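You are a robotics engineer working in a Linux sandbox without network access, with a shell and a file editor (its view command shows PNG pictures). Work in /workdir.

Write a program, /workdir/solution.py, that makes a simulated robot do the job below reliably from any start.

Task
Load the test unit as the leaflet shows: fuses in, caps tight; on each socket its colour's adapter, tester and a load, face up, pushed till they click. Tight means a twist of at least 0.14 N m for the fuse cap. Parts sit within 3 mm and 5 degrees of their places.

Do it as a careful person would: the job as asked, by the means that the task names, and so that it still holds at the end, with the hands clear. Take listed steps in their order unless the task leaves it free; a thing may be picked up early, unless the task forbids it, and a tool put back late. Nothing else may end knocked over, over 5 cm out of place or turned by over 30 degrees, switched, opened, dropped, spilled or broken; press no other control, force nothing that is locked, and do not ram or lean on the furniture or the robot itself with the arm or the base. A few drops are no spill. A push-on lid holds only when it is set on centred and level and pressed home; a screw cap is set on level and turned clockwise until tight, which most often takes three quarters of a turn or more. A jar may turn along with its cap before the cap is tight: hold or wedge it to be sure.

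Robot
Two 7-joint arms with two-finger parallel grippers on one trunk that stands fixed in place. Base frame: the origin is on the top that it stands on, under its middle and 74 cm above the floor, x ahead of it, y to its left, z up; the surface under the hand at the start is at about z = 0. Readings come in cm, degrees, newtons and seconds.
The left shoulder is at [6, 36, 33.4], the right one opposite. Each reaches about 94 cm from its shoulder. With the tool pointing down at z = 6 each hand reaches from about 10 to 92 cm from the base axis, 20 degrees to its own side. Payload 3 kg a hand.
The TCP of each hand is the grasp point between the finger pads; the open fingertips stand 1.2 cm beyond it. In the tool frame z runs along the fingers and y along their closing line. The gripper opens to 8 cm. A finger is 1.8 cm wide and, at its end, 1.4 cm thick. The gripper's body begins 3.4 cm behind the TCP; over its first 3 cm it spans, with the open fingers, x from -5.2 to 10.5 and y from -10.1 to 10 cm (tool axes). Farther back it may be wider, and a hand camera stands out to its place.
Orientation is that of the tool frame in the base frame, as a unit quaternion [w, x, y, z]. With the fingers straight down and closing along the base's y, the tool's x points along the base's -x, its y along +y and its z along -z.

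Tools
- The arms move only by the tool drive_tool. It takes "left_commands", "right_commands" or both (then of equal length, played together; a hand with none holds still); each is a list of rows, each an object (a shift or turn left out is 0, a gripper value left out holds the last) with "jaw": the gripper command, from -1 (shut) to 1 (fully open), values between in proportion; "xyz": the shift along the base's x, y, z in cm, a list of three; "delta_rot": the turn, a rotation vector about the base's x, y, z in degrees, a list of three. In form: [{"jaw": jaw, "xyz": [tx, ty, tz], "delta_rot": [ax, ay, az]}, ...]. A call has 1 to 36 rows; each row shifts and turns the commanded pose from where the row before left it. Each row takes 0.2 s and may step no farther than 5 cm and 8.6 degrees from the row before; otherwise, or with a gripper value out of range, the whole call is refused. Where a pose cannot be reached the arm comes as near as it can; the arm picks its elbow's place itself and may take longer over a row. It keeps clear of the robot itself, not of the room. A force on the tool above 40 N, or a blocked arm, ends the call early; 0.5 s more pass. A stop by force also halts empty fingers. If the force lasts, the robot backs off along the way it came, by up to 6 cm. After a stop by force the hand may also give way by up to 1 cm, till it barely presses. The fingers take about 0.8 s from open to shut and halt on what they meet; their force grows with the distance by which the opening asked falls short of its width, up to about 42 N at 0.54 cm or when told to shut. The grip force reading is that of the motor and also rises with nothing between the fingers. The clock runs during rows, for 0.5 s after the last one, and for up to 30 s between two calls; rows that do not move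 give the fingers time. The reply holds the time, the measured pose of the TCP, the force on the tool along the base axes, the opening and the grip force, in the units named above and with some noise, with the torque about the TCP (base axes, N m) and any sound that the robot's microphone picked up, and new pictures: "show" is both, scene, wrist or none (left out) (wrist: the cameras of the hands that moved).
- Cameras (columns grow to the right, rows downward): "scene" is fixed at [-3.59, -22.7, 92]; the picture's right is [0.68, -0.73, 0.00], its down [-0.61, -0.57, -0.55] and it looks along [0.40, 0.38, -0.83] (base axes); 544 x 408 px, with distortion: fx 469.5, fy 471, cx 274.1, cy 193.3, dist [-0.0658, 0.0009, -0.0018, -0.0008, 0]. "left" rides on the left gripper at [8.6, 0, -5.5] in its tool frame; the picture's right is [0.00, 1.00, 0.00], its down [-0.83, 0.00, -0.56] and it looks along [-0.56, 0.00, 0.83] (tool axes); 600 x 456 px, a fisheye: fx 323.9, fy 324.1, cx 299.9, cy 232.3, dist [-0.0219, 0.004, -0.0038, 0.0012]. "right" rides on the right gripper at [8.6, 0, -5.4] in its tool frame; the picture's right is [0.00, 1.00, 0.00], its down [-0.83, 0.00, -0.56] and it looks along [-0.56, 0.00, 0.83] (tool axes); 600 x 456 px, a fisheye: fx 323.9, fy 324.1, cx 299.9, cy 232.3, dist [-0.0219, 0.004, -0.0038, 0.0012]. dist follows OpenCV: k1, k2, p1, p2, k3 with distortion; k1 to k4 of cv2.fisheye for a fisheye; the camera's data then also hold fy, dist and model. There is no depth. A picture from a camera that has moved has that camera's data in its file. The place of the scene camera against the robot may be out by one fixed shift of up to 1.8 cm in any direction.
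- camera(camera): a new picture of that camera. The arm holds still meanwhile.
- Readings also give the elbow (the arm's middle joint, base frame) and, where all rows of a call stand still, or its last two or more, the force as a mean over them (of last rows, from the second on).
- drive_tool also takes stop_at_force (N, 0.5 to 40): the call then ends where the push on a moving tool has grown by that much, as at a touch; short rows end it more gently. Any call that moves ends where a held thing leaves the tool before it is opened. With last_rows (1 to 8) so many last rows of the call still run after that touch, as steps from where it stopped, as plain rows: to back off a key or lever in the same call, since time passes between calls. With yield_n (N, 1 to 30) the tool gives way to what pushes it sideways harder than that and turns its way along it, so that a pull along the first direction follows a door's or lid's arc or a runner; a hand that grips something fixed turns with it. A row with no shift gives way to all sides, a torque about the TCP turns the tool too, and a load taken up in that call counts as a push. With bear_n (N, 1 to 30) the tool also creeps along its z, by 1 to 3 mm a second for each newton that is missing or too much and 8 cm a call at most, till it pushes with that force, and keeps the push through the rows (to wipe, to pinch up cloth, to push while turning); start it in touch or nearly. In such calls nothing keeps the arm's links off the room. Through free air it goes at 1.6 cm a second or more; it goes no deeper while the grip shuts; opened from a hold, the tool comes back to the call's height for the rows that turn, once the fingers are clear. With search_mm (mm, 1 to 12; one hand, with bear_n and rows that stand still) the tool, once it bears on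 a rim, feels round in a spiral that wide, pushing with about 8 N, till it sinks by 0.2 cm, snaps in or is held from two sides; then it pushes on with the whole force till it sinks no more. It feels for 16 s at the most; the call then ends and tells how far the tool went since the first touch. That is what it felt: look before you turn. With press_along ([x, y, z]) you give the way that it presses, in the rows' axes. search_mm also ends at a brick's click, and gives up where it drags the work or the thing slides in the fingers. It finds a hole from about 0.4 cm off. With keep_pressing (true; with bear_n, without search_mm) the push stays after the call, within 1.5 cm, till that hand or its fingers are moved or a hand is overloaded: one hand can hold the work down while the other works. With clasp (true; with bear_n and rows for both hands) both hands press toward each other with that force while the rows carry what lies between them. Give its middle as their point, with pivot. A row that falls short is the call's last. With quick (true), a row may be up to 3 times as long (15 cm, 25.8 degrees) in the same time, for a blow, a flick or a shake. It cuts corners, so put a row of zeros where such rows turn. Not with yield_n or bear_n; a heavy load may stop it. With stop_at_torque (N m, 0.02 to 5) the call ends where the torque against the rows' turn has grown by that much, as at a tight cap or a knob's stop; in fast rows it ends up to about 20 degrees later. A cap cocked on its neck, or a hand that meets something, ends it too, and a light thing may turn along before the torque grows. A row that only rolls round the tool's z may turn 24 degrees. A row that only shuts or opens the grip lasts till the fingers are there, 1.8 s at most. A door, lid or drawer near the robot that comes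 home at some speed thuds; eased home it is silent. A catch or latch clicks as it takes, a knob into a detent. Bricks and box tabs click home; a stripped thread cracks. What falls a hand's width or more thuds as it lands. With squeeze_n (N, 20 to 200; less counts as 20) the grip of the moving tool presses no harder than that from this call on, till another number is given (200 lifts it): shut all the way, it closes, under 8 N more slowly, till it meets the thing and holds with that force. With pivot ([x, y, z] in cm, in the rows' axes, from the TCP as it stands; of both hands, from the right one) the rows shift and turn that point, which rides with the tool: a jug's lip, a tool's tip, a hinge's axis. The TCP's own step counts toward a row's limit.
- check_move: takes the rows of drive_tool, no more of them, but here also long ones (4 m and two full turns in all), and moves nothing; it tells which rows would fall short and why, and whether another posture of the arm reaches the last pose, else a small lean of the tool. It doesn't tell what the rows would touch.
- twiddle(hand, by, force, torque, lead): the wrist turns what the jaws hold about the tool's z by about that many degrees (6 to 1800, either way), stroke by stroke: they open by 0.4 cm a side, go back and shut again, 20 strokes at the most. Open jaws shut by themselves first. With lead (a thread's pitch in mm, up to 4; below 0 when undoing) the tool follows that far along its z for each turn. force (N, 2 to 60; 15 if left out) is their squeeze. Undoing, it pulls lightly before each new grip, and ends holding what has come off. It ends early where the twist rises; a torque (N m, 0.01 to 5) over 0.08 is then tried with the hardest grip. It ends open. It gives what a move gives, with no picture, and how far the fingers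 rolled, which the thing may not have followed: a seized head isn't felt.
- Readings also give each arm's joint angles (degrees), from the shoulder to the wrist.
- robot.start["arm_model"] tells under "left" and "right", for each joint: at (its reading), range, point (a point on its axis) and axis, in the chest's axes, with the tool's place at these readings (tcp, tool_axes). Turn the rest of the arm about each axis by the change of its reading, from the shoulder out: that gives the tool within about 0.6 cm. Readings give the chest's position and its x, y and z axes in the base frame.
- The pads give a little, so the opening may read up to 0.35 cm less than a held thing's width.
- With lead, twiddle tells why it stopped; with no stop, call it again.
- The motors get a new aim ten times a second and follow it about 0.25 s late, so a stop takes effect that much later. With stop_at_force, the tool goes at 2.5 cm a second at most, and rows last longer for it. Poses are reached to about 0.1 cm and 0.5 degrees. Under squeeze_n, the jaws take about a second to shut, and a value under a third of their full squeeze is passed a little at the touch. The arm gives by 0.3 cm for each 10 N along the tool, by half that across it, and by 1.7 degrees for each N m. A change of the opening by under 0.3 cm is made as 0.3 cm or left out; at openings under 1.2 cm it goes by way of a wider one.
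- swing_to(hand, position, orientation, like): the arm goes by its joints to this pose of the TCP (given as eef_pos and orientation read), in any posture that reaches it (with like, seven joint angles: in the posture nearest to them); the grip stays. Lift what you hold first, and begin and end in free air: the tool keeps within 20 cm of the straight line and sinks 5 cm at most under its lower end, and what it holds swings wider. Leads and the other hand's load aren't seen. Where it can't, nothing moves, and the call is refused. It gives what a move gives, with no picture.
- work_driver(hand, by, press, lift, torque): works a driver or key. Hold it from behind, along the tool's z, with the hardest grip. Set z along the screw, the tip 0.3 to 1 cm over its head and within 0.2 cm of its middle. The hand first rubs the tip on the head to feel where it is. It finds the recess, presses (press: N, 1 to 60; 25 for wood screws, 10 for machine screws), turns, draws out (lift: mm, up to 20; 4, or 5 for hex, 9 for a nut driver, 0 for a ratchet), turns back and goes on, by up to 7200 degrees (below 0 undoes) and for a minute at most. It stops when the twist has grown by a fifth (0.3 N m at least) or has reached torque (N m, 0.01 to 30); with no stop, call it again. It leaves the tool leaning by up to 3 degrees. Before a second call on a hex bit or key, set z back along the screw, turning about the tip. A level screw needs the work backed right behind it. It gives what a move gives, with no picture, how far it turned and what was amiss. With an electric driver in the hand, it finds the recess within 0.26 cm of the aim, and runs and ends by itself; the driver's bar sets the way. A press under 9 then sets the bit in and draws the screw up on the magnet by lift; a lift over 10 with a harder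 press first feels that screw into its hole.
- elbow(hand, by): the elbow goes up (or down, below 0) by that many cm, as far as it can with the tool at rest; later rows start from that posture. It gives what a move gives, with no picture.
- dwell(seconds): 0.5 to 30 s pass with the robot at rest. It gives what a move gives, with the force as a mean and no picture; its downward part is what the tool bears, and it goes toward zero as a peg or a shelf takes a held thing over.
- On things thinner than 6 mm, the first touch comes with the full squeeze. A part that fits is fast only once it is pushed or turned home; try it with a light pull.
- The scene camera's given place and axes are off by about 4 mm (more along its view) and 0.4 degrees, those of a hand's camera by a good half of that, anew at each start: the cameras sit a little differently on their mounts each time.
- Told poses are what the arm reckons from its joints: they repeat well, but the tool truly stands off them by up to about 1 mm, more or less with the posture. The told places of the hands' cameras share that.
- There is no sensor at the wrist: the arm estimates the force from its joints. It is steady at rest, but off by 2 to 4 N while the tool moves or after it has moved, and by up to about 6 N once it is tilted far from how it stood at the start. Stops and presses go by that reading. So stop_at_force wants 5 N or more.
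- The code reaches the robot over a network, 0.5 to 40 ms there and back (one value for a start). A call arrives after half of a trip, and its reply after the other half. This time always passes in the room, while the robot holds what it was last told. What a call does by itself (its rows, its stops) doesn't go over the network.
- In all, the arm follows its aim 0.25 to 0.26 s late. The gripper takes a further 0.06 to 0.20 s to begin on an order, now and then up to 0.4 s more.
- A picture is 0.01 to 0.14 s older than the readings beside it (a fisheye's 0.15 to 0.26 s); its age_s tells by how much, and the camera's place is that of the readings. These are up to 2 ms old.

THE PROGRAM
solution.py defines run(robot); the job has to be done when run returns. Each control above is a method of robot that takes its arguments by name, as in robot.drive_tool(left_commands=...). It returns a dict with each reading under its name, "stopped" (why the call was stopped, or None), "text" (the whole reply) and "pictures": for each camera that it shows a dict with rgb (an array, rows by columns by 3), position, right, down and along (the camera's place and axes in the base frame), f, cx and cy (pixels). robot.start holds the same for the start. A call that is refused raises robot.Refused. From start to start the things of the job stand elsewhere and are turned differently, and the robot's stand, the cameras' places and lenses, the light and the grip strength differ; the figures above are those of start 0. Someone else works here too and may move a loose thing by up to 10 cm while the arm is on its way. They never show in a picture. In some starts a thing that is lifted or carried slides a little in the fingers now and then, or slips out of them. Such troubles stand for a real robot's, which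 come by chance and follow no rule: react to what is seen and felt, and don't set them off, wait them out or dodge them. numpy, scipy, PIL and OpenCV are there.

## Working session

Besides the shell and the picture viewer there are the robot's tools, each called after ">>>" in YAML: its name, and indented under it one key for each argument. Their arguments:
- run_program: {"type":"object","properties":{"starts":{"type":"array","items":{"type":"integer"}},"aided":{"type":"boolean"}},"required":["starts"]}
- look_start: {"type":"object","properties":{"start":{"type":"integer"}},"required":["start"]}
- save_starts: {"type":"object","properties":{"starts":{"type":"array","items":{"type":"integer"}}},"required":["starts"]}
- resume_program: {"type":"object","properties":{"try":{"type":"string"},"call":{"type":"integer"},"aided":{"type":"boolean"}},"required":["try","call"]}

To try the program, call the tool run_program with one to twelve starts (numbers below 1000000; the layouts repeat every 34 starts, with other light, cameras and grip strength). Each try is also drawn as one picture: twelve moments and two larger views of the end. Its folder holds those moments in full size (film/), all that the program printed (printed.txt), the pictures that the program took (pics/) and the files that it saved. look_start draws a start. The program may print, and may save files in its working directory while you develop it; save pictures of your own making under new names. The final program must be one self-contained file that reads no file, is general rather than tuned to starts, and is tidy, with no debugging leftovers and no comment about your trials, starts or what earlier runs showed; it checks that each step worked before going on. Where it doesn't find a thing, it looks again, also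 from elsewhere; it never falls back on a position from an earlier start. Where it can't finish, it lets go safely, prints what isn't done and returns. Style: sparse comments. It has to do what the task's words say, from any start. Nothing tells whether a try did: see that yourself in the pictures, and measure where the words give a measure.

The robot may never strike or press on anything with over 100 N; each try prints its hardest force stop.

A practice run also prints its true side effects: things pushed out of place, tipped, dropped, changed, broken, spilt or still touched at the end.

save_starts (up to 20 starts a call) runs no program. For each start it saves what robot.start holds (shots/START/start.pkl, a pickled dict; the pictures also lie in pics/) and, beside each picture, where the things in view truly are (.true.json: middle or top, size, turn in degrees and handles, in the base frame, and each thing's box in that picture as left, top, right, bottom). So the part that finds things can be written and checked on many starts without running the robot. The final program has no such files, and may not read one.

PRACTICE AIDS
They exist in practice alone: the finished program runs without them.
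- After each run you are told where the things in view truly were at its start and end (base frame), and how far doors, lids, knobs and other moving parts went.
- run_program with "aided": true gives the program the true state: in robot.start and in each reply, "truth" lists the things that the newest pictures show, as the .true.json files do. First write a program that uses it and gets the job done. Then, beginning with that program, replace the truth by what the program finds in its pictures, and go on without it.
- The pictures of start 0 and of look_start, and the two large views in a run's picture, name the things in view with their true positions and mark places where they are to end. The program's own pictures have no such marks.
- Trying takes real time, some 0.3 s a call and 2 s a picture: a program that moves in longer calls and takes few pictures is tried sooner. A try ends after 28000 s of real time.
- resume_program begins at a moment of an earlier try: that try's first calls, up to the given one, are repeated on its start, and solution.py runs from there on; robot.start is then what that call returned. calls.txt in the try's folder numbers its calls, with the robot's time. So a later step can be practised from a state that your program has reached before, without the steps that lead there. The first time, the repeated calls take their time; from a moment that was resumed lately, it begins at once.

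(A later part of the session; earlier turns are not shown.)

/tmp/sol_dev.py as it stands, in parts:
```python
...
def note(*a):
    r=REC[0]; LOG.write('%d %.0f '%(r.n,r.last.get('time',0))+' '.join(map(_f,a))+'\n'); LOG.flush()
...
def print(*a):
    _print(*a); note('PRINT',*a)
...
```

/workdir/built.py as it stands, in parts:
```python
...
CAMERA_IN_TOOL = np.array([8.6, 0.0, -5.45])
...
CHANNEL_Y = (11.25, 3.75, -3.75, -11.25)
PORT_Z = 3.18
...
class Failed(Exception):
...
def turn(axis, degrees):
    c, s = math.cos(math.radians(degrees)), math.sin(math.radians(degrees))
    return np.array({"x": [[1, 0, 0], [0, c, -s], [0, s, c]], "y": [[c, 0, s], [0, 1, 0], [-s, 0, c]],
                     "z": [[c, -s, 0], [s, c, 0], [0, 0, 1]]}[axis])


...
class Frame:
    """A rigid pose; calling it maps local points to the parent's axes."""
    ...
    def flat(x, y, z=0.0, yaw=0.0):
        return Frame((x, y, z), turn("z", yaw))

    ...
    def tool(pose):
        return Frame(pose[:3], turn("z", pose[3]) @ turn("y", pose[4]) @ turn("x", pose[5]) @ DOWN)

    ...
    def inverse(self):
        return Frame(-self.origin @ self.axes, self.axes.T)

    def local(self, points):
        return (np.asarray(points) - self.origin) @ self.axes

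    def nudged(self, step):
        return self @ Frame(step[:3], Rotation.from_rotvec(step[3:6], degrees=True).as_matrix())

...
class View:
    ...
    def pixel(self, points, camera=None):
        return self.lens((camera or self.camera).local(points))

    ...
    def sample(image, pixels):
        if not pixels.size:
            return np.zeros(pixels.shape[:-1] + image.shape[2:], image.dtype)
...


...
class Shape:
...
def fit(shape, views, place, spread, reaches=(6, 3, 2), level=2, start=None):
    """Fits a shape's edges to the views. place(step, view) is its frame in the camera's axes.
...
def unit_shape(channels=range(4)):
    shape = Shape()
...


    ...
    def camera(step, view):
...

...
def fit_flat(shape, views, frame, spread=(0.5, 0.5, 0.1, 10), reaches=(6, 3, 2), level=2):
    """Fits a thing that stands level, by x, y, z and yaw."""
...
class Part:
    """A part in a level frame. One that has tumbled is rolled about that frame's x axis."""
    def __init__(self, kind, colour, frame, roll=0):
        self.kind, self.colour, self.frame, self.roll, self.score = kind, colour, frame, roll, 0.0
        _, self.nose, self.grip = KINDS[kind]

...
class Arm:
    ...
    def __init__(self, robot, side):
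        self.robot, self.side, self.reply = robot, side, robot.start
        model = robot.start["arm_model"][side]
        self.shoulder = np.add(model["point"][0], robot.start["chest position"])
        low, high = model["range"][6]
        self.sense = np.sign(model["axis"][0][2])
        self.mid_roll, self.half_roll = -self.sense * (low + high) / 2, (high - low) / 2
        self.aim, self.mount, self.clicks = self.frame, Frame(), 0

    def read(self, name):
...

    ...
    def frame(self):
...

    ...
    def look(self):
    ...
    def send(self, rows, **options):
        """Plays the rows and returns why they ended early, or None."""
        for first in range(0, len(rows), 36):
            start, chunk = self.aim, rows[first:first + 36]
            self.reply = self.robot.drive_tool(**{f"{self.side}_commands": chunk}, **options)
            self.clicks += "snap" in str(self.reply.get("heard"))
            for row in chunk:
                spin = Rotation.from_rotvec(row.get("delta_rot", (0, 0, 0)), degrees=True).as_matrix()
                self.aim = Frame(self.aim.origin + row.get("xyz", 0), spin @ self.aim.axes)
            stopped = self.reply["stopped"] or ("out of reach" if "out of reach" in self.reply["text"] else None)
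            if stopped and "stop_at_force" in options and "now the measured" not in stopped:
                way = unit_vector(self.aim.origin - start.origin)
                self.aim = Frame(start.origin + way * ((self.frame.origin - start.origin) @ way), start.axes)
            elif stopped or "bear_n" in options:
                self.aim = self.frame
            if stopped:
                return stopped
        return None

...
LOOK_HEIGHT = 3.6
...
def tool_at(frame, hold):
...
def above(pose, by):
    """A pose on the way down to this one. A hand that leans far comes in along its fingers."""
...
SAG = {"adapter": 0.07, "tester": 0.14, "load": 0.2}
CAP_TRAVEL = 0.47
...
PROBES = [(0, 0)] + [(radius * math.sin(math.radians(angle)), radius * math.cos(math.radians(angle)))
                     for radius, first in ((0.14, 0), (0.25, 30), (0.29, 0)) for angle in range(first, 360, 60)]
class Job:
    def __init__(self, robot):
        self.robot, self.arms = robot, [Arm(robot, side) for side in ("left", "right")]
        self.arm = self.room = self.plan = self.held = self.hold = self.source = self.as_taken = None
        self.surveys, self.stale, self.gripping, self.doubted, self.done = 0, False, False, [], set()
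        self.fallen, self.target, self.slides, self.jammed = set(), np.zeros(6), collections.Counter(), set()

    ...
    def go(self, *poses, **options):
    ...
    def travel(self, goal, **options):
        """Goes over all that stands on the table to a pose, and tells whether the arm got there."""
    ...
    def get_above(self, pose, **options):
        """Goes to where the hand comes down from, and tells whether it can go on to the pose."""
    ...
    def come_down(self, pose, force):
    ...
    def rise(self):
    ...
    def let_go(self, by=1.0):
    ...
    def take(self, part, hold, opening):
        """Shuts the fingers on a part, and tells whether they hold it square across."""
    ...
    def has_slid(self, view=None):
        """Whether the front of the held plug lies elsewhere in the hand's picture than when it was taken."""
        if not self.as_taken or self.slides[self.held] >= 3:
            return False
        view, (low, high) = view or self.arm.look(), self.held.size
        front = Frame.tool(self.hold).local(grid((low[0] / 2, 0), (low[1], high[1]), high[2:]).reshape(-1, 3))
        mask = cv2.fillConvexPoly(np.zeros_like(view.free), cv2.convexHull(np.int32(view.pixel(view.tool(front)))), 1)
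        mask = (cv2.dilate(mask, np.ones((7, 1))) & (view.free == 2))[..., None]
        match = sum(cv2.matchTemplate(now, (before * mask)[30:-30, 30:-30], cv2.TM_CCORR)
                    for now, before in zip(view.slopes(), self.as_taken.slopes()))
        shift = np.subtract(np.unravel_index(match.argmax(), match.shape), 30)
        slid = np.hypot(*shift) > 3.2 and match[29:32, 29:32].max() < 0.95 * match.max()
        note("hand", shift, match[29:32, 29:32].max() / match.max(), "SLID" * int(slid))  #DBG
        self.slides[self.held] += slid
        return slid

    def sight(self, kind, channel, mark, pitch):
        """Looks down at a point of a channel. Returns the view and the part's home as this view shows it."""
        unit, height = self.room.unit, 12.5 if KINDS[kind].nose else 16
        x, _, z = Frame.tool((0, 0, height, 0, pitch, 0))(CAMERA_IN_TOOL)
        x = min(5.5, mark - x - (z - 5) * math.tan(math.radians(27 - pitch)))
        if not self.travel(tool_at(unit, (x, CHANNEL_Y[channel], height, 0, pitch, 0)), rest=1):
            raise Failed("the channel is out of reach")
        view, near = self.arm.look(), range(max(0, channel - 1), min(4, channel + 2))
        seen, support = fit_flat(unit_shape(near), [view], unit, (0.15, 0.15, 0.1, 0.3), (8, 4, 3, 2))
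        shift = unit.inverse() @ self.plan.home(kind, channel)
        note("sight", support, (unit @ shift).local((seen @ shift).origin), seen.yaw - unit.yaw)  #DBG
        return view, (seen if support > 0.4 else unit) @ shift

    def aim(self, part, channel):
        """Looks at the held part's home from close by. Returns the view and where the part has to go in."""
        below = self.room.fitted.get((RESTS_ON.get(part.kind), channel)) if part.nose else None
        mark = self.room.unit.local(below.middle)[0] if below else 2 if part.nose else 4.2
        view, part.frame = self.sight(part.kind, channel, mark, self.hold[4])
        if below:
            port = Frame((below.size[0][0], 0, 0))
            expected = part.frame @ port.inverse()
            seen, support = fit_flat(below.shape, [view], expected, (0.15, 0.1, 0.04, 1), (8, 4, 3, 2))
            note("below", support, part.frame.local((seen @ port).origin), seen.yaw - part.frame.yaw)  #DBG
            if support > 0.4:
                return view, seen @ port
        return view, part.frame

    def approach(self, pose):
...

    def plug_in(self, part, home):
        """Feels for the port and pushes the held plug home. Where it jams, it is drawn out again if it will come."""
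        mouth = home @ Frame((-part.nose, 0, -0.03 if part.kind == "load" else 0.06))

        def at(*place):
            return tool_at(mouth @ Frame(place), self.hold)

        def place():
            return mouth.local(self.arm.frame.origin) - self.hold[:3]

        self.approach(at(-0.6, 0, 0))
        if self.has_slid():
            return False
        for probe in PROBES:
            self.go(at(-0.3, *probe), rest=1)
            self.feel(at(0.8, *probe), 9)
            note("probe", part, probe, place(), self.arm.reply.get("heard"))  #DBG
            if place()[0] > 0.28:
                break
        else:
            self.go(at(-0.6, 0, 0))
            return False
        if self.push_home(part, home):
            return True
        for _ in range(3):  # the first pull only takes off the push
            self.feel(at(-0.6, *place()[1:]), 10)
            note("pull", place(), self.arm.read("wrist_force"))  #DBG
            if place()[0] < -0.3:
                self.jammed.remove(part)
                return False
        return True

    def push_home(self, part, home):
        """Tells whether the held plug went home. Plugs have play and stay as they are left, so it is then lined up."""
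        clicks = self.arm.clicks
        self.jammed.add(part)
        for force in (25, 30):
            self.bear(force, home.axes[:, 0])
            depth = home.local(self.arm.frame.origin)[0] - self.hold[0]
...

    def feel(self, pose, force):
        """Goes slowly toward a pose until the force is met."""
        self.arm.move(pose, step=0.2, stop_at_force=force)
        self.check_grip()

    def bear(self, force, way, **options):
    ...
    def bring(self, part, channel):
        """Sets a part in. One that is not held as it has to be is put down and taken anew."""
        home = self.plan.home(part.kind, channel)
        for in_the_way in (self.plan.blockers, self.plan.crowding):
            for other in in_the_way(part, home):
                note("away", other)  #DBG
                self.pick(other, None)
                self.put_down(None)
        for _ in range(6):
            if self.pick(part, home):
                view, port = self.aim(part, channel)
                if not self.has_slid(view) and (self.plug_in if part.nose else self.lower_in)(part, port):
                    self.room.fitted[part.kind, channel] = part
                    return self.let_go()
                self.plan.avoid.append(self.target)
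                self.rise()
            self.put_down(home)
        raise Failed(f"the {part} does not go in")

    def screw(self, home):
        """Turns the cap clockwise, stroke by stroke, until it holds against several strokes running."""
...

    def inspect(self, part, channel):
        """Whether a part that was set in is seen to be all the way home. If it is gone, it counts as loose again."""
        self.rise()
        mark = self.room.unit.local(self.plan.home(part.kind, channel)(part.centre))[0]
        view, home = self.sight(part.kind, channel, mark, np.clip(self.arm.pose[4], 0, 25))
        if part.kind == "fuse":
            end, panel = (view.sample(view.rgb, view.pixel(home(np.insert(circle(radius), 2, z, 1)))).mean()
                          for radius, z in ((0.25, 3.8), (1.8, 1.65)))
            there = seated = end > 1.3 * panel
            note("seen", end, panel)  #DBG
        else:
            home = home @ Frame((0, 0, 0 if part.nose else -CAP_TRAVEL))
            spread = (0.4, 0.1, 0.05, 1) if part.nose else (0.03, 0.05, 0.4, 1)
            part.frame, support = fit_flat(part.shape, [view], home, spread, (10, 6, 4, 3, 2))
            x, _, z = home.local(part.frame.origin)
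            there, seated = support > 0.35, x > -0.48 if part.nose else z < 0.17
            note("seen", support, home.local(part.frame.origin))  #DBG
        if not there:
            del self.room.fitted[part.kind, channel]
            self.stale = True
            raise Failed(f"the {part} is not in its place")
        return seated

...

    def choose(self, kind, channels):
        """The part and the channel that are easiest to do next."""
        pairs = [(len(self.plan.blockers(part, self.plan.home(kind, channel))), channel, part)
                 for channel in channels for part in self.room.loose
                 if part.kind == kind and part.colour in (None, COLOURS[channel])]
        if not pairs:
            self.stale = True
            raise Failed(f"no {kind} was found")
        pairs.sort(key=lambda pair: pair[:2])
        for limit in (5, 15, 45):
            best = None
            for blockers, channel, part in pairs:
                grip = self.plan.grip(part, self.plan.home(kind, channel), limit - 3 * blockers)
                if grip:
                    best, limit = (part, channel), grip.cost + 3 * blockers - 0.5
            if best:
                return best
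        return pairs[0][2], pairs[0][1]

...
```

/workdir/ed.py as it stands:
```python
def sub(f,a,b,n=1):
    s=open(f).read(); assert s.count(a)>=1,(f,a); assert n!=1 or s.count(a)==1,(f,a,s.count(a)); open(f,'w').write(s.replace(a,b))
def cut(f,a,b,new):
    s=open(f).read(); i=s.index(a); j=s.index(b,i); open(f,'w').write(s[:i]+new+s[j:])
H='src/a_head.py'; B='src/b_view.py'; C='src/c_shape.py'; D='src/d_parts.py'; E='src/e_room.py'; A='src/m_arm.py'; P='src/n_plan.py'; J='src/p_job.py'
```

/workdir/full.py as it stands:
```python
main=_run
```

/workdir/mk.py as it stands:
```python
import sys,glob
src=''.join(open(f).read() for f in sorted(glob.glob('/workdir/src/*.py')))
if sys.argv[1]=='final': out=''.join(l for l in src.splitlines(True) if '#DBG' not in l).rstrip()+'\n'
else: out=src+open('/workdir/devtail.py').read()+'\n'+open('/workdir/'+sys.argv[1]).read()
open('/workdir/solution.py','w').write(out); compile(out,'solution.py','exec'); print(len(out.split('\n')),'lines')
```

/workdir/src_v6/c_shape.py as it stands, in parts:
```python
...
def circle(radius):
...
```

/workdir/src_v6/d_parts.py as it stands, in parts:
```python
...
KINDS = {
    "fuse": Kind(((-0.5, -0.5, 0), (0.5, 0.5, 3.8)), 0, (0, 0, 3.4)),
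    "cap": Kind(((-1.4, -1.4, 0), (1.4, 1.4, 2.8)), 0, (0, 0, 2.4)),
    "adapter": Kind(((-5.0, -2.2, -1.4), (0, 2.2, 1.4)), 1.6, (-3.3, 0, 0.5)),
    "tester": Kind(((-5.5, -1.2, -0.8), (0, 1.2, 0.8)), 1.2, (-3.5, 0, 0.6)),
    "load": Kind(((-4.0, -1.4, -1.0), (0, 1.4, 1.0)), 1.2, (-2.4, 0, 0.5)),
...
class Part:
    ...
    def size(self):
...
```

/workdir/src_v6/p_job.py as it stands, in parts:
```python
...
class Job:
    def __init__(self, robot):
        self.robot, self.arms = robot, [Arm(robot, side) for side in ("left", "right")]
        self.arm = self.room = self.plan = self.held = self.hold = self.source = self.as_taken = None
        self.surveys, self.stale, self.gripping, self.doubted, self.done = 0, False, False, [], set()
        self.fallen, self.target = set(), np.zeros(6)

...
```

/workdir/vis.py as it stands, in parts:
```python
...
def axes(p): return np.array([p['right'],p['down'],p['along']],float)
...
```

```bash
cd /workdir && grep -v -E "^\S+ \S+ (low|shut|face|sight|unit|cal|stock)" runs/046_start9/log.txt | cut -c1-170 | head -150; cat /tmp/t78.txt
```

```text
20 26 pick yellow adapter [-18.56 20.64] 6.99 [-3.3 0 1 0 0 0] 4.80 True 0
35 73 probe yellow adapter [0 0] [0 0.01 -0.02] None
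37 75 probe yellow adapter [0 0.14] [0 0.02 0.15] None
39 78 probe yellow adapter [0.12 0.07] [0.01 0.06 0.03] None
41 80 probe yellow adapter [0.12 -0.07] [0 0.15 -0.08] None
43 82 probe yellow adapter [0 -0.14] [-0.02 -0.02 -0.24] None
45 85 probe yellow adapter [-0.12 -0.07] [0 -0.09 -0.11] None
47 87 probe yellow adapter [-0.12 0.07] [0 -0.07 0.07] None
49 90 probe yellow adapter [0.12 0.22] [0.07 0.15 0.24] None
51 92 probe yellow adapter [0.25 0] [-0.01 0.26 -0.05] None
53 94 probe yellow adapter [0.12 -0.22] [-0.02 0.2 -0.25] None
55 97 probe yellow adapter [-0.13 -0.22] [-0.02 -0.03 -0.24] None
57 99 probe yellow adapter [-0.25 -0] [-0.03 -0.27 -0] None
59 101 probe yellow adapter [-0.13 0.22] [-0.01 -0.11 0.2] None
61 104 probe yellow adapter [0 0.29] [0.53 0.05 0.31] None
62 106 at yellow adapter [-0.45 0.02 0.2] None
64 109 at yellow adapter [0.03 0.07 -0.01] snap
65 110 PRINT EXP adapter 4 True False 43.3,3.2/90 F-24,0
66 112 PULL 10 [0.08 0.02 0.03] 43.3,3.2/90 F-2,1
67 113 PULL 10 [-0 0.01 0.02] 43.2,3.2/90 F-5,1
68 116 ODD heard: pop
68 116 PULL 14 [-2.15 0.01 0.04] 41.1,3.2/90 F-1,1
68 116 PRINT   out at 14 41.1,3.2/90 F-1,1
71 118 put yellow adapter [-2.5 4.5] -0.04
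75 123 away cap
75 123 pick cap [-8.87 -0.57] 1.86 [0 0 2.4 30 0 0] 4.30 True 0
86 140 put cap [-29 24] 29.96
90 146 pick yellow adapter [-5 4.5] 1.40 [-3.3 0 0.5 0 0 0] 5.90 True 0
103 162 hand [0 0] 1.00 
106 166 hand [0 0] 1.00 
108 168 probe yellow adapter [0 0] [0.56 0.04 -0.02] None
109 171 at yellow adapter [-0.12 0.06 0.03] snap
114 175 seen 0.98 [-0.13 0.03 0.04]
114 175 pick yellow tester [-24.77 -15.29] 8.27 [-2.1 0 0.88 0 45 0] 3.90 False 0
124 192 put yellow tester [-12.62 -0.62] 59.96
128 198 pick yellow tester [-14 -3] 2.01 [-3.5 0 0.71 0 8 0] 3.90 True 0
139 212 below 0.86 [-0.13 0.02 0.03] 0.04
143 217 probe yellow tester [0 0] [0.13 -0 -0.12] None
145 220 probe yellow tester [0 0.14] [0.47 0.01 0.16] None
146 222 at yellow tester [-0.06 -0.03 0.04] snap
147 223 PRINT EXP tester 3 True False 37.7,3.2/90 43.3,3.2/90 F-16,-1
148 225 PULL 10 [-0.07 0.05 0.1] 37.5,3.3/90 43.3,3.2/89 F-3,0
149 226 PULL 10 [-0.21 0.08 0.12] 37.4,3.3/90 43.3,3.3/89 F-2,-1
150 229 ODD heard: pop
150 229 PULL 14 [-2.08 -0 0.16] 35.5,3.4/90 43.3,3.3/88 F-2,-0
150 229 PRINT   out at 14 35.5,3.4/90 43.3,3.3/88 F-2,-0
153 231 put yellow tester [-9.75 -0] -0.04
157 236 pick yellow tester [-12.5 -0] 1.22 [-3.5 0 0.6 0 0 0] 3.90 True 0
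169 250 below 0.76 [-0.1 0 0.02] 0.29
173 257 probe yellow tester [0 0] [0.24 -0.1 -0.08] None
175 259 probe yellow tester [0 0.14] [0.25 0.01 0.08] None
177 262 probe yellow tester [0.12 0.07] [0.21 0.13 0.08] None
179 264 probe yellow tester [0.12 -0.07] [0.23 0.08 -0.15] None
181 267 probe yellow tester [0 -0.14] [0.22 0.01 -0.17] None
183 270 probe yellow tester [-0.12 -0.07] [0.25 -0.14 -0.12] None
185 272 probe yellow tester [-0.12 0.07] [0.23 -0.18 0.02] None
187 275 probe yellow tester [0.12 0.22] [0.26 0.09 0.15] None
189 278 probe yellow tester [0.25 0] [0.23 0.27 -0.05] None
191 280 probe yellow tester [0.12 -0.22] [0.24 0.06 -0.3] None
193 283 probe yellow tester [-0.13 -0.22] [0.23 -0.17 -0.26] None
195 286 probe yellow tester [-0.25 -0] [0.24 -0.25 -0.06] None
197 288 probe yellow tester [-0.13 0.22] [0.24 -0.13 0.17] None
199 291 probe yellow tester [0 0.29] [0.24 -0.02 0.27] None
201 294 probe yellow tester [0.25 0.15] [0.28 0.17 0.19] None
203 296 probe yellow tester [0.25 -0.14] [0.22 0.22 -0.17] None
205 299 probe yellow tester [0 -0.29] [0.22 -0.07 -0.32] None
207 301 probe yellow tester [-0.25 -0.15] [0.2 -0.31 -0.16] None
209 304 probe yellow tester [-0.25 0.15] [0.18 -0.27 0.11] None
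210 305 PRINT EXP tester 5 False False 35.9,3.1/85 43.3,3.1/92 F-0,-2
213 307 put yellow tester [-9.75 -0] -0.04
217 312 away cap
217 312 pick cap [-11.9 8] 0.97 [0 0 2.4 0 0 0] 4.30 True 0
227 324 put cap [-18.5 19.5] -0.04
231 329 pick yellow tester [-12.5 -0] 1.07 [-3.5 0 0.6 0 0 0] 3.90 True 0
242 341 below 0.84 [-0.17 0.02 -0] -0.01
242 341 hand [0 0] 1.00 
245 345 hand [0 0] 1.00 
247 348 probe yellow tester [0 0] [0.58 -0 -0.04] None
248 350 at yellow tester [0.02 -0 -0.1] snap
253 354 seen 0.93 [-0.13 0.01 0.02]
253 354 pick load [2.88 -27.9] 1.16 [-2.4 0 0.5 0 0 0] 4.30 True 0
264 370 below 0.96 [-0.08 0.03 0.02] 0.01
268 375 probe load [0 0] [0.11 -0.05 -0.02] None
270 378 probe load [0 0.14] [0.49 0.04 0.1] None
271 380 at load [-0.55 -0.04 -0.05] None
273 383 at load [0.49 0.04 0.16] snap
274 384 PRINT EXP load 3 True False 37.7,3.2/90 43.3,3.2/90 F-15,-0
275 387 ODD heard: pop
275 387 PULL 10 [-1.56 -0.01 0.24] 36.1,3.4/88 43.3,3.2/90 F-1,-2
276 388 PULL 10 [-1.55 -0.02 0.23] 36.1,3.4/88 43.3,3.2/90 F-1,-2
277 388 PULL 14 [-1.56 -0.02 0.23] 36.1,3.4/88 43.3,3.2/90 F-1,-2
278 389 PULL 18 [-1.55 -0.02 0.23] 36.1,3.4/88 43.3,3.2/90 F-1,-2
279 390 PULL 22 [-1.55 -0.02 0.23] 36.1,3.4/88 43.3,3.2/90 F-1,-2
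280 390 PULL 26 [-1.55 -0.02 0.23] 36.1,3.4/88 43.3,3.2/90 F-1,-2
281 391 PULL 30 [-1.56 -0.02 0.23] 36.1,3.4/88 43.3,3.2/90 F-1,-2
281 391 PRINT   out at 30 36.1,3.4/88 43.3,3.2/90 F-1,-2
285 395 put load [-12 10.5] -0.04
289 400 pick load [-14 10.5] 1.06 [-2.4 0 0.5 0 0 0] 4.30 True 0
300 412 below 0.00 [-0.04 0.01 -0] -0.00
304 417 probe load [0 0] [-0.01 0 0.01] None
306 420 probe load [0 0.14] [0.04 -0.03 0.09] None
308 422 probe load [0.12 0.07] [0.05 0.11 0.04] None
310 425 probe load [0.12 -0.07] [0.06 0.11 -0.13] None
312 427 probe load [0 -0.14] [0.05 -0.06 -0.15] None
314 430 probe load [-0.12 -0.07] [0.05 -0.16 -0.08] None
316 432 probe load [-0.12 0.07] [0.06 -0.19 0.05] None
318 435 probe load [0.12 0.22] [0.04 0.07 0.18] None
320 437 probe load [0.25 0] [0.06 0.21 -0.02] None
322 440 probe load [0.12 -0.22] [0.07 0.13 -0.26] None
324 442 probe load [-0.13 -0.22] [0.05 -0.2 -0.16] None
326 445 probe load [-0.25 -0] [0.04 -0.32 -0.07] None
328 447 probe load [-0.13 0.22] [0.07 -0.14 0.22] None
330 450 probe load [0 0.29] [0.07 0.02 0.27] None
332 452 probe load [0.25 0.15] [0.06 0.22 0.12] None
334 455 probe load [0.25 -0.14] [0.07 0.22 -0.22] None
336 457 probe load [0 -0.29] [0.04 -0.09 -0.42] None
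338 460 probe load [-0.25 -0.15] [0.05 -0.28 -0.18] None
340 462 probe load [-0.25 0.15] [0.06 -0.27 0.09] None
341 463 PRINT EXP load 4.50 False False 36.0,2.7/85 43.3,3.1/91 F-1,-2
344 466 put load [-12 10.5] -0.04
348 472 pick load [-14 10.5] 1.06 [-2.4 0 0.5 0 0 0] 4.30 True 0
359 485 below 0.00 [-0.01 -0 -0] 0.00
363 491 probe load [0 0] [0.08 -0.03 0.03] None
365 493 probe load [0 0.14] [0.08 -0.08 0.14] None
367 496 probe load [0.12 0.07] [0.06 0.07 0.03] None
369 498 probe load [0.12 -0.07] [0.06 0.12 -0.14] None
371 501 probe load [0 -0.14] [0.1 -0.06 -0.2] None
373 503 probe load [-0.12 -0.07] [0.07 -0.12 -0.12] None
375 506 probe load [-0.12 0.07] [0.08 -0.15 0.03] None
377 508 probe load [0.12 0.22] [0.06 0.09 0.21] None
379 510 probe load [0.25 0] [0.07 0.27 -0.05] None
381 513 probe load [0.12 -0.22] [0.07 0.15 -0.31] None
383 516 probe load [-0.13 -0.22] [0.08 -0.15 -0.22] None
385 518 probe load [-0.25 -0] [0.07 -0.31 -0.08] None
387 521 probe load [-0.13 0.22] [0.05 -0.22 0.23] None
389 523 probe load [0 0.29] [0.04 -0 0.28] None
391 526 probe load [0.25 0.15] [0.08 0.24 0.08] None
393 528 probe load [0.25 -0.14] [0.05 0.27 -0.2] None
395 530 probe load [0 -0.29] [0.09 -0.04 -0.34] None
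397 533 probe load [-0.25 -0.15] [0.09 -0.25 -0.15] None
399 535 probe load [-0.25 0.15] [0.06 -0.33 0.01] None
400 536 PRINT EXP load 6 False False 36.0,2.5/84 43.3,3.1/91 F1,0
403 539 put load [-12 10.5] -0.04
407 544 pick load [-14 10.5] 1.06 [-2.4 0 0.5 0 0 0] 4.30 True 0
418 557 below 0.00 [0 0.01 -0] -0.02
422 563 probe load [0 0] [-0.06 -0.01 -0.03] None
424 565 probe load [0 0.14] [-0.05 -0.01 0.11] None
426 568 probe load [0.12 0.07] [-0.05 0.09 0.02] None
428 570 probe load [0.12 -0.07] [-0.06 0.09 -0.12] None
430 572 probe load [0 -0.14] [-0.03 0.02 -0.18] None
load [-17   0] 0.09 True 041_start6 1013 89 0 False
adapter [-18  -8] -0.16 True 042_start41 711 [] 0 False
load [-7  0] 0.87 True 042_start42 772 [] 0 False
load [-9  0] 0.71 True 042_start43 720 [] 0 False
load [-30   0] 0.88 True 042_start45 707 90 1 True
adapter [-5  0] 0.10 True 043_start80 621 [] 0 False
load [-8  0] 0.58 True 043_start99 745 86 0 False
tester [-11   0] 0.92 True 045_start79 637 [] 1 True
tester [-4  0] 0.75 True 045_start83 707 89 13 True
tester [-23   9] 0.34 True 045_start85 854 59 0 False
tester [-7  0] 0.18 True 045_start91 681 85 19 False
load [-4  0] 0.93 True 045_start93 730 [] 2 False
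load [-5  0] 0.87 True 045_start93 791 87 2 False
592
```

```bash
cd /workdir && cat t76.py; cat > t79.py <<'E'
from ld import *
L=pickle.load(open('det/insp.pkl','rb'))
print(len(L))
def corrected(v,u,ch):
    v=copy.copy(v); v.rgb=np.float32(v.rgb)
    seen,sup=fit_flat(unit_shape(),[v],u,(0.15,0.15,0.1,0.3),(8,4,3,2))
    v.camera=u@seen.inverse()@v.camera
    return v
R=[]
for n,(run,i,u,ch,v,t,txt) in enumerate(L):
    if not t: continue
    for dch in (1,2):
      other=[e for e in L[n+1:] if e[0]==run and abs(e[3]-ch)==dch]
      if not other: continue
      V=[corrected(v,u,ch),corrected(other[0][4],u,other[0][3])]
      home=u@Frame((-10.55,CHANNEL_Y[ch],PORT_Z)); p=Part('load',None,home)
      def moved(step): return home.nudged((*step[:3],0,step[4],step[3]))
      s,q=max((fit(p.shape,V,lambda step,view:view.camera.inverse()@moved(step),(.4,.1,.3,1,3),(10,6,4,3,2),2,(0,0,z,0,a)) for z,a in((0,0),(-.5,-5))),key=lambda r:r[1])
      c=u.local(moved(s)(p.centre)); R.append((dch,t[0][2],t[1],c[0],c[2],s[4],q,run,i))
for d in (1,2):
  for z in sorted({r[1] for r in R}):
    S=np.array([r[3:7] for r in R if r[1]==z and r[0]==d])
    if len(S): print(d,z,len(S),np.percentile(S,[0,10,50,90,100],axis=0).T.round(2).tolist())
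E
python3 t79.py
```

```text
from t52 import *
import os
out=[]
for run in sorted(os.path.basename(p) for p in glob.glob('runs/04[235]_start*')):
    T=open(f'runs/{run}/log.txt').readlines(); C={}
    for i,l in enumerate(T):
        if ' seen ' in l and '[' in l:
            p=[x for x in T[:i] if ' pick ' in x][-1]
            if ' load ' in p: C[int(l.split()[0])]=l.split(' ',3)[3].strip()
    arms,u,m,_=replay(run,(0,40))
    for i,v in views(run,set(C)).items():
        v.camera=v.told@m; v.rgb=np.float16(v.rgb); y=v.tool.origin[1]
        t=[t for t in v.truth or [] if t['name'][:4]=='load' and abs(t['centre'][1]-y)<1.2 and t['centre'][2]>2]
        ch=int(np.argmin(abs(np.array(CHANNEL_Y)-u.local(v.tool.origin)[1])))
        out.append((run,i,u,ch,v,t and (t[0]['centre'],t[0]['tilt']),C[i]))
pickle.dump(out,open('det/insp.pkl','wb')); print(len(out))
145
1 2.9 2 [[-12.77, -12.75, -12.66, -12.58, -12.55], [2.51, 2.55, 2.71, 2.86, 2.9], [-2.4, -2.37, -2.24, -2.12, -2.09], [0.84, 0.85, 0.88, 0.91, 0.91]]
1 3.0 12 [[-12.84, -12.82, -12.75, -12.71, -12.7], [2.81, 2.89, 3.0, 3.15, 3.35], [-2.85, -2.35, -1.62, -0.26, -0.0], [0.73, 0.76, 0.81, 0.93, 0.96]]
1 3.1 54 [[-12.87, -12.82, -12.74, -12.71, -12.67], [2.82, 3.01, 3.11, 3.2, 3.4], [-1.98, -1.35, -0.53, 1.23, 2.32], [0.67, 0.75, 0.84, 0.91, 0.98]]
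1 3.2 5 [[-12.83, -12.83, -12.79, -12.64, -12.6], [2.95, 3.04, 3.2, 3.29, 3.32], [-1.24, -0.97, 0.05, 2.03, 2.54], [0.68, 0.74, 0.88, 0.93, 0.95]]
2 3.0 8 [[-12.84, -12.83, -12.76, -12.72, -12.71], [2.86, 2.92, 3.0, 3.1, 3.12], [-2.73, -2.22, -1.89, -0.52, 0.31], [0.71, 0.76, 0.82, 0.95, 0.96]]
2 3.1 44 [[-12.85, -12.83, -12.76, -12.7, -12.62], [2.94, 3.0, 3.12, 3.23, 3.35], [-1.61, -1.04, -0.48, 0.42, 0.87], [0.69, 0.75, 0.84, 0.92, 0.97]]
2 3.2 3 [[-12.85, -12.85, -12.84, -12.82, -12.81], [3.05, 3.08, 3.2, 3.21, 3.21], [-0.99, -0.89, -0.46, -0.2, -0.13], [0.81, 0.82, 0.85, 0.87, 0.87]]
```

```bash
cd /workdir && cat > t80.py <<'E'
from ld import *
L=pickle.load(open('det/insp.pkl','rb'))
def corrected(v,u,ch,mode):
    v=copy.copy(v); v.rgb=np.float32(v.rgb)
    if mode==0: return v
    shape=unit_shape([ch] if mode>=2 else range(max(0,ch-1),min(4,ch+2)))
    seen,sup=fit_flat(shape,[v],u,(0.15,0.15,0.1,0.3) if mode<3 else (.15,.15,.03,.1),(8,4,3,2))
    v.camera=u@seen.inverse()@v.camera
    return v
for mode in range(4):
 R=[]
 for n,(run,i,u,ch,v,t,txt) in enumerate(L):
    if not t: continue
    other=[e for e in L[n+1:] if e[0]==run and abs(e[3]-ch)==2] or [e for e in L[n+1:] if e[0]==run and abs(e[3]-ch)==1]
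    if not other: continue
    V=[corrected(v,u,ch,mode),corrected(other[0][4],u,ch,mode)]
    home=u@Frame((-10.55,CHANNEL_Y[ch],PORT_Z)); p=Part('load',None,home)
    def moved(step): return home.nudged((step[0],step[1],step[4],0,0,step[2]))@Frame((3,0,0)).nudged((0,0,0,0,step[3],0))@Frame((-3,0,0))
    s,q=max((fit(p.shape,V,lambda step,view:view.camera.inverse()@moved(step),(.4,.1,1,3,.05),(10,6,4,3,2),2,(0,0,0,a,0)) for a in(0,-4)),key=lambda r:r[1])
    c=u.local(moved(s)(p.centre)); R.append((t[0][2],t[1],c[2],s[3],q,run,i))
 print('mode',mode)
 for z in sorted({r[0] for r in R}):
    S=np.array([r[2:5] for r in R if r[0]==z])
    print(z,len(S),np.percentile(S,[0,10,50,90,100],axis=0).T.round(2).tolist())
E
python3 t80.py; python3 - <<'E'
import pickle,collections,sys
sys.path.insert(0,'/workdir')
from ld import *
L=pickle.load(open('/workdir/det/insp.pkl','rb'))
print(sorted(collections.Counter((t[0][2],t[1]) for *_,t,txt in L if t).items()))
E
```

```text
mode 0
2.9 2 [[2.75, 2.76, 2.8, 2.84, 2.85], [-4.49, -4.4, -4.03, -3.66, -3.57], [0.88, 0.88, 0.91, 0.93, 0.94]]
3.0 12 [[2.84, 2.98, 3.12, 3.21, 3.27], [-3.72, -2.18, -0.7, 0.29, 0.93], [0.7, 0.77, 0.83, 0.92, 0.96]]
3.1 65 [[2.92, 3.07, 3.19, 3.28, 3.35], [-2.68, -1.11, 0.14, 1.06, 1.94], [0.72, 0.77, 0.83, 0.91, 0.98]]
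3.2 5 [[3.12, 3.16, 3.26, 3.31, 3.32], [-0.78, -0.33, 0.75, 1.4, 1.47], [0.8, 0.8, 0.87, 0.92, 0.94]]
mode 1
2.9 2 [[2.69, 2.72, 2.84, 2.97, 3.0], [-5.21, -4.89, -3.63, -2.38, -2.06], [0.85, 0.86, 0.91, 0.95, 0.96]]
3.0 12 [[2.81, 2.89, 2.96, 3.04, 3.05], [-4.05, -3.18, -2.46, -1.57, -1.49], [0.66, 0.71, 0.8, 0.93, 0.95]]
3.1 65 [[2.95, 3.04, 3.11, 3.18, 3.23], [-2.46, -1.57, -0.72, 0.02, 0.65], [0.67, 0.74, 0.83, 0.93, 0.99]]
3.2 5 [[3.06, 3.07, 3.13, 3.16, 3.16], [-1.17, -1.13, -0.53, -0.3, -0.26], [0.7, 0.73, 0.77, 0.91, 0.95]]
mode 2
2.9 2 [[2.74, 2.76, 2.81, 2.87, 2.88], [-4.6, -4.48, -3.96, -3.45, -3.32], [0.9, 0.9, 0.91, 0.92, 0.92]]
3.0 12 [[2.92, 2.95, 3.01, 3.1, 3.12], [-2.69, -2.61, -2.04, -0.8, -0.76], [0.7, 0.73, 0.8, 0.93, 0.94]]
3.1 65 [[2.93, 3.03, 3.11, 3.19, 3.25], [-2.63, -1.59, -0.72, 0.12, 0.88], [0.66, 0.75, 0.82, 0.9, 0.97]]
3.2 5 [[3.06, 3.08, 3.14, 3.16, 3.18], [-1.17, -0.99, -0.44, -0.14, 0.05], [0.73, 0.73, 0.76, 0.88, 0.92]]
mode 3
2.9 2 [[2.73, 2.74, 2.79, 2.85, 2.86], [-4.81, -4.68, -4.16, -3.64, -3.51], [0.87, 0.88, 0.88, 0.88, 0.89]]
3.0 12 [[2.91, 2.97, 3.03, 3.12, 3.13], [-2.91, -2.44, -1.78, -0.76, -0.51], [0.67, 0.69, 0.79, 0.89, 0.92]]
3.1 65 [[2.94, 3.03, 3.12, 3.2, 3.25], [-2.61, -1.56, -0.65, 0.22, 0.74], [0.61, 0.71, 0.81, 0.89, 0.95]]
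3.2 5 [[3.09, 3.09, 3.16, 3.18, 3.18], [-1.09, -0.98, -0.29, 0.04, 0.06], [0.71, 0.71, 0.76, 0.85, 0.91]]
[((2.4, 99), 1), ((2.9, 92), 2), ((2.9, 93), 1), ((3.0, 91), 18), ((3.0, 92), 1), ((3.1, 90), 47), ((3.1, 91), 30), ((3.2, 90), 8)]
```

```bash
cd /workdir && cat > /tmp/e2.py <<'E'
from ed import *
cut(J,'    def sight(','    def aim(','''    def sight(self, kind, channel, mark, pitch, near, aside=0):
        """Looks down at a point of a channel. Returns the view and the part's home as the near channels show it."""
        unit, height = self.room.unit, 12.5 if KINDS[kind].nose else 16
        x, _, z = Frame.tool((0, 0, height, 0, pitch, 0))(CAMERA_IN_TOOL)
        x = min(5.5, mark - x - (z - 5) * math.tan(math.radians(27 - pitch)))
        if not self.travel(tool_at(unit, (x, CHANNEL_Y[channel] + aside, height, 0, pitch, 0)), rest=1):
            raise Failed("the channel is out of reach")
        view, marks = self.arm.look(), unit_shape(other for other in range(4) if abs(other - channel) <= near)
        seen, support = fit_flat(marks, [view], unit, (0.15, 0.15, 0.1, 0.3), (8, 4, 3, 2))
        shift = unit.inverse() @ self.plan.home(kind, channel)
        note("sight", support, (unit @ shift).local((seen @ shift).origin), seen.yaw - unit.yaw)  #DBG
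        return view, (seen if support > 0.4 else unit) @ shift

''')
sub(J,'self.sight(part.kind, channel, mark, self.hold[4])','self.sight(part.kind, channel, mark, self.hold[4], 1)')
cut(J,'    def plug_in(','    def feel(','''    def plug_in(self, part, home):
        """Feels for the port, and tells whether the held plug found it. It is then pushed home."""
        mouth, clicks = home @ Frame((-part.nose, 0, -0.03 if part.kind == "load" else 0.06)), self.arm.clicks

        def at(*place):
            return tool_at(mouth @ Frame(place), self.hold)

        self.approach(at(-0.6, 0, 0))
        if self.has_slid():
            return False
        for probe in PROBES:
            self.go(at(-0.3, *probe), rest=1)
            self.feel(at(0.8, *probe), 9)
            note("probe", part, probe, mouth.local(self.arm.frame.origin) - self.hold[:3], self.arm.reply.get("heard"))  #DBG
            if mouth.local(self.arm.frame.origin)[0] - self.hold[0] > 0.28:
                self.jammed.add(part)
                self.push_home(part, clicks)
                return True
        self.go(at(-0.6, 0, 0))
        return False

    def push_home(self, part, clicks):
        """Pushes until one more click is heard. A plug that is held askew jams, so it is tried at other heights."""
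        for lift in (0, 0.3, -0.3, 0.6, 0):
            self.bear(25, part.frame.axes[:, 0])
            note("at", part, part.frame.local(self.arm.frame.origin) - self.hold[:3], self.arm.reply.get("heard"))  #DBG
            if self.arm.clicks > clicks:
                self.jammed.discard(part)
            if part not in self.jammed:
                return self.line_up(part, 0)
            self.line_up(part, lift)

    def line_up(self, part, lift):
        """Eases the push and brings the held plug into line, for plugs have play and stay as they are left."""
        x = part.frame.local(self.arm.frame.origin)[0] - self.hold[0]
        self.go(tool_at(part.frame @ Frame((x - 0.3, 0, SAG[part.kind] + lift)), self.hold), rest=1)

''')
cut(J,'    def inspect(','    def choose(','''    def inspect(self, part, channel, slack=0.0):
        """Whether a part that was set in is seen to be all the way home. If it is gone, it counts as loose again."""
        self.rise()
        mark = self.room.unit.local(self.plan.home(part.kind, channel)(part.centre))[0]
        sight = functools.partial(self.sight, part.kind, channel, mark, np.clip(self.arm.pose[4], 0, 25))
        view, home = sight(0 if part.nose else 1)
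        if part.kind == "fuse":
            end, panel = (view.sample(view.rgb, view.pixel(home(np.insert(circle(radius), 2, z, 1)))).mean()
                          for radius, z in ((0.25, 3.8), (1.8, 1.65)))
            there = seated = end > 1.3 * panel
            note("seen", end, panel)  #DBG
        elif part.kind == "cap":
            home = home @ Frame((0, 0, -CAP_TRAVEL))
            part.frame, support = fit_flat(part.shape, [view], home, (0.03, 0.05, 0.4, 1), (10, 6, 4, 3, 2))
            there, seated = support > 0.35, home.local(part.frame.origin)[2] < 0.17
            note("seen", support, home.local(part.frame.origin))  #DBG
        else:
            off, support = fit_plug(part.shape, dict([(view, home), sight(0, -15 * np.sign(CHANNEL_Y[channel]))]))
            part.frame, droop = home @ off, -off(part.centre)[2]
            there, seated = support > 0.35, off.origin[0] > -0.48 and abs(droop) < 0.22 + slack
            note("seen", part, support, off.origin[0], PORT_Z - droop, "" if seated else "OFF")  #DBG
        if not there:
            del self.room.fitted[part.kind, channel]
            self.stale = True
            raise Failed(f"the {part} is not in its place")
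        return seated

    def take_again(self, part, frame):
        """Brings the open fingers down round a part that is set in."""
        hold, opening = np.array([*part.grip, 0, 0, 0]), 2 * part.size[1][1] + 1.2
        pose = tool_at(frame, hold)
        pose[4] = -math.degrees(math.asin(frame.axes[2, 0]))
        if not self.get_above(pose, opening=opening):
            raise Failed(f"the {part} is out of reach")
        self.come_down(above(pose, LOOK_HEIGHT), 12)
        self.come_down(pose, 9)
        return hold, opening

    def secure(self, part, channel, in_hand):
        """Screws a cap tight, and makes sure that a part is home."""
        home = part.frame if in_hand else self.plan.home(part.kind, channel)
        if part.kind == "cap":
            if not in_hand:
                self.inspect(part, channel)
                self.take_again(part, home)
            self.screw(home)
        if self.inspect(part, channel) and part not in self.jammed:
            return
        if part.nose:
            self.take(part, *self.take_again(part, part.frame))
            self.held, part.frame = None, home
            self.push_home(part, self.arm.clicks)
            self.let_go()
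        if not self.inspect(part, channel, 0.06):
            raise Failed(f"the {part} is not all the way home")

''')
open(C,'a').write('''
def fit_plug(shape, homes):
    """How a plug that may droop in its port stands off its home, which is given as each view shows it."""
    def off(step):
        return Frame.flat(*step[:4]) @ Frame((3, 0, 0), turn("y", step[4])) @ Frame((-3, 0, 0))

    fits = [fit(shape, list(homes), lambda step, view: view.camera.inverse() @ homes[view] @ off(step),
                (0.4, 0.1, 0.05, 1, 3), (10, 6, 4, 3, 2), start=(x, 0, 0, 0, pitch))
            for x, pitch in ((0, 0), (0, -4), (-0.6, -6))]
    step, support = max(fits, key=lambda found: found[1])
    return off(step), support


''')
E
python3 /tmp/e2.py; grep -n "unit_shape" src/*.py; tail -20 src/c_shape.py; head -3 src/d_parts.py
```

```text
src/c_shape.py:111:def unit_shape(channels=range(4)):
src/c_shape.py:148:    step, support = fit(unit_shape(), views, marks, (1, 1, 0.03, 2, 0.2, 0.2, 0.03), (14, 8, 4, 3, 2))
src/p_job.py:317:        view, marks = self.arm.look(), unit_shape(other for other in range(4) if abs(other - channel) <= near)
    def moved(step):
        return frame.nudged([*step[:3], 0, 0, step[3]])

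    step, support = fit(shape, views, lambda step, view: view.camera.inverse() @ moved(step), spread, reaches, level)
    return moved(step), support



def fit_plug(shape, homes):
    """How a plug that may droop in its port stands off its home, which is given as each view shows it."""
    def off(step):
        return Frame.flat(*step[:4]) @ Frame((3, 0, 0), turn("y", step[4])) @ Frame((-3, 0, 0))

    fits = [fit(shape, list(homes), lambda step, view: view.camera.inverse() @ homes[view] @ off(step),
                (0.4, 0.1, 0.05, 1, 3), (10, 6, 4, 3, 2), start=(x, 0, 0, 0, pitch))
            for x, pitch in ((0, 0), (0, -4), (-0.6, -6))]
    step, support = max(fits, key=lambda found: found[1])
    return off(step), support


# Plugs lie along x with the origin in the front face; fuses and caps stand along z on their origin.
# size: the body as low and high corner. nose: the plug's length. grip: the TCP in the part's axes.
Kind = collections.namedtuple("Kind", "size nose grip")
```

```bash
cd /workdir && grep -h " probe " runs/04*/log.txt | grep -c snap; cat > /tmp/e3.py <<'E'
from ed import *
s=open(C).read().replace('\n\n\n\ndef fit_plug','\n\n\ndef fit_plug'); open(C,'w').write(s)
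sub(A,'self.aim, self.mount, self.clicks = self.frame, Frame(), 0','self.aim, self.mount, self.clicked = self.frame, Frame(), False')
sub(A,'self.clicks += "snap"','self.clicked |= "snap"')
cut(J,'    def plug_in(','    def line_up(','''    def plug_in(self, part, home):
        """Feels for the port, and tells whether the tip of the held plug went in."""
        mouth = home @ Frame((-part.nose, 0, -0.03 if part.kind == "load" else 0.06))

        def at(*place):
            return tool_at(mouth @ Frame(place), self.hold)

        self.approach(at(-0.6, 0, 0))
        if self.has_slid():
            return False
        self.arm.clicked = False
        for probe in PROBES:
            self.go(at(-0.3, *probe), rest=1)
            self.feel(at(0.8, *probe), 9)
            note("probe", part, probe, mouth.local(self.arm.frame.origin) - self.hold[:3], self.arm.reply.get("heard"))  #DBG
            if mouth.local(self.arm.frame.origin)[0] - self.hold[0] > 0.28:
                return True
        self.go(at(-0.6, 0, 0))
        return False

    def push_home(self, part):
        """Pushes a plug until it clicks. One that is held askew jams, so it is also tried higher and lower."""
        for lift in (0, 0.3, -0.3, 0.6, 0):
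            self.bear(25, part.frame.axes[:, 0])
            note("at", part, part.frame.local(self.arm.frame.origin) - self.hold[:3], self.arm.reply.get("heard"))  #DBG
            part.clicked |= self.arm.clicked
            if part.clicked:
                return self.line_up(part, 0)
            self.line_up(part, lift)

''')
sub(J,'''                    self.room.fitted[part.kind, channel] = part
                    return self.let_go()
''','''                    self.room.fitted[part.kind, channel], self.held = part, None
                    if part.nose:
                        self.push_home(part)
                    return self.let_go()
''')
sub(J,'self.fallen, self.target, self.slides, self.jammed = set(), np.zeros(6), collections.Counter(), set()','self.fallen, self.target, self.slides = set(), np.zeros(6), collections.Counter()')
sub(J,'''        if self.inspect(part, channel) and part not in self.jammed:
            return
        if part.nose:
            self.take(part, *self.take_again(part, part.frame))
            self.held, part.frame = None, home
            self.push_home(part, self.arm.clicks)
''','''        if self.inspect(part, channel) and (part.clicked or not part.nose):
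            return
        if part.nose:
            self.arm.clicked = False
            self.take(part, *self.take_again(part, part.frame))
            self.held, part.frame = None, home
            self.push_home(part)
''')
sub(J,'''            there, seated = support > 0.35, off.origin[0] > -0.48 and abs(droop) < 0.22 + slack
''','''            there = support > 0.35
            seated = off.origin[0] > (-0.48 if part.clicked else -0.3) and abs(droop) < 0.22 + slack
''')
sub(D,'''        self.kind, self.colour, self.frame, self.roll, self.score = kind, colour, frame, roll, 0.0
''','''        self.kind, self.colour, self.frame, self.roll = kind, colour, frame, roll
        self.score, self.clicked, self.slides = 0.0, False, 0
''')
sub(J,'self.fallen, self.target, self.slides = set(), np.zeros(6), collections.Counter()','self.fallen, self.target = set(), np.zeros(6)')
sub(J,'self.slides[self.held] >= 3','self.held.slides >= 3')
sub(J,'self.slides[self.held] += slid','self.held.slides += slid')
E
python3 /tmp/e3.py; python3 mk.py full.py; cat > t81.py <<'E'
from ld import *
L=pickle.load(open('det/insp.pkl','rb')); R=[]
t0=time.time()
for n,(run,i,u,ch,v,t,txt) in enumerate(L):
    other=[e for e in L[n+1:] if e[0]==run and abs(e[3]-ch)==2] or [e for e in L[n+1:] if e[0]==run and abs(e[3]-ch)==1]
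    if not other: continue
    H={}
    for w in (v,other[0][4]):
        w=copy.copy(w); w.rgb=np.float32(w.rgb)
        seen,sup=fit_flat(unit_shape([ch]),[w],u,(0.15,0.15,0.1,0.3),(8,4,3,2)); H[w]=seen@Frame((-10.55,CHANNEL_Y[ch],PORT_Z))
    p=Part('load',None,None); off,q=fit_plug(p.shape,H)
    R.append((t and t[0][2],off.origin[0],PORT_Z+off(p.centre)[2],q,sup,run,i))
print(time.time()-t0)
for z in sorted({r[0] or 0 for r in R}):
    S=np.array([r[1:5] for r in R if (r[0] or 0)==z]); print(z,len(S),np.percentile(S,[0,10,50,90,100],axis=0).T.round(2).tolist())
for r in R:
    if r[2]<2.96 or r[1]<-.35: print(r)
E
python3 t81.py
```

```text
0
1691 lines
6.625358581542969
0 25 [[-0.66, -0.34, -0.24, -0.18, -0.16], [2.35, 2.79, 3.1, 3.22, 3.23], [0.61, 0.74, 0.82, 0.89, 0.98], [0.0, 0.26, 0.75, 1.0, 1.0]]
2.9 2 [[-0.22, -0.21, -0.18, -0.15, -0.14], [2.74, 2.76, 2.81, 2.86, 2.87], [0.9, 0.9, 0.91, 0.92, 0.92], [1.0, 1.0, 1.0, 1.0, 1.0]]
3.0 12 [[-0.34, -0.3, -0.24, -0.15, -0.14], [2.92, 2.95, 3.01, 3.1, 3.12], [0.7, 0.73, 0.8, 0.93, 0.94], [0.7, 0.72, 0.79, 1.0, 1.0]]
3.1 65 [[-0.35, -0.28, -0.24, -0.19, -0.13], [2.93, 3.03, 3.11, 3.19, 3.25], [0.66, 0.75, 0.82, 0.9, 0.97], [0.0, 0.69, 0.77, 1.0, 1.0]]
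3.2 5 [[-0.28, -0.26, -0.23, -0.16, -0.15], [3.06, 3.08, 3.14, 3.17, 3.18], [0.73, 0.74, 0.77, 0.89, 0.92], [0.74, 0.75, 0.76, 0.97, 0.98]]
(3.0, np.float64(-0.14772216777553027), np.float64(2.91770413727332), 0.7380656918111257, 0.7332568397430208, '042_start58', 674)
(2.9, np.float64(-0.22008469463495528), np.float64(2.8743390299524485), 0.9212352941339538, 1.0, '042_start58', 713)
(2.9, np.float64(-0.14409504313564137), np.float64(2.7424325602905473), 0.9018004408550762, 0.9958641974029865, '043_start81', 858)
([], np.float64(-0.3504302682145255), np.float64(3.132787830649256), 0.7257833262888804, 0.6546688372179126, '043_start82', 735)
(3.0, np.float64(-0.2104553068381434), np.float64(2.942584097825379), 0.9384545248985662, 0.9999153639113704, '045_start86', 693)
(3.1, np.float64(-0.2384893077079484), np.float64(2.934140381915615), 0.7007401326462489, 0.7700592869861892, '045_start89', 770)
([], np.float64(-0.37504160246145), np.float64(2.349091252798665), 0.698412952088622, 0.974096418649109, '045_start89', 903)
([], np.float64(-0.3139921193057993), np.float64(2.388344178382556), 0.8155349277544581, 0.974096418649109, '045_start89', 913)
([], np.float64(-0.6569635904646418), np.float64(2.6581323687435985), 0.9315175282194563, 0.0, '045_start93', 743)
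```

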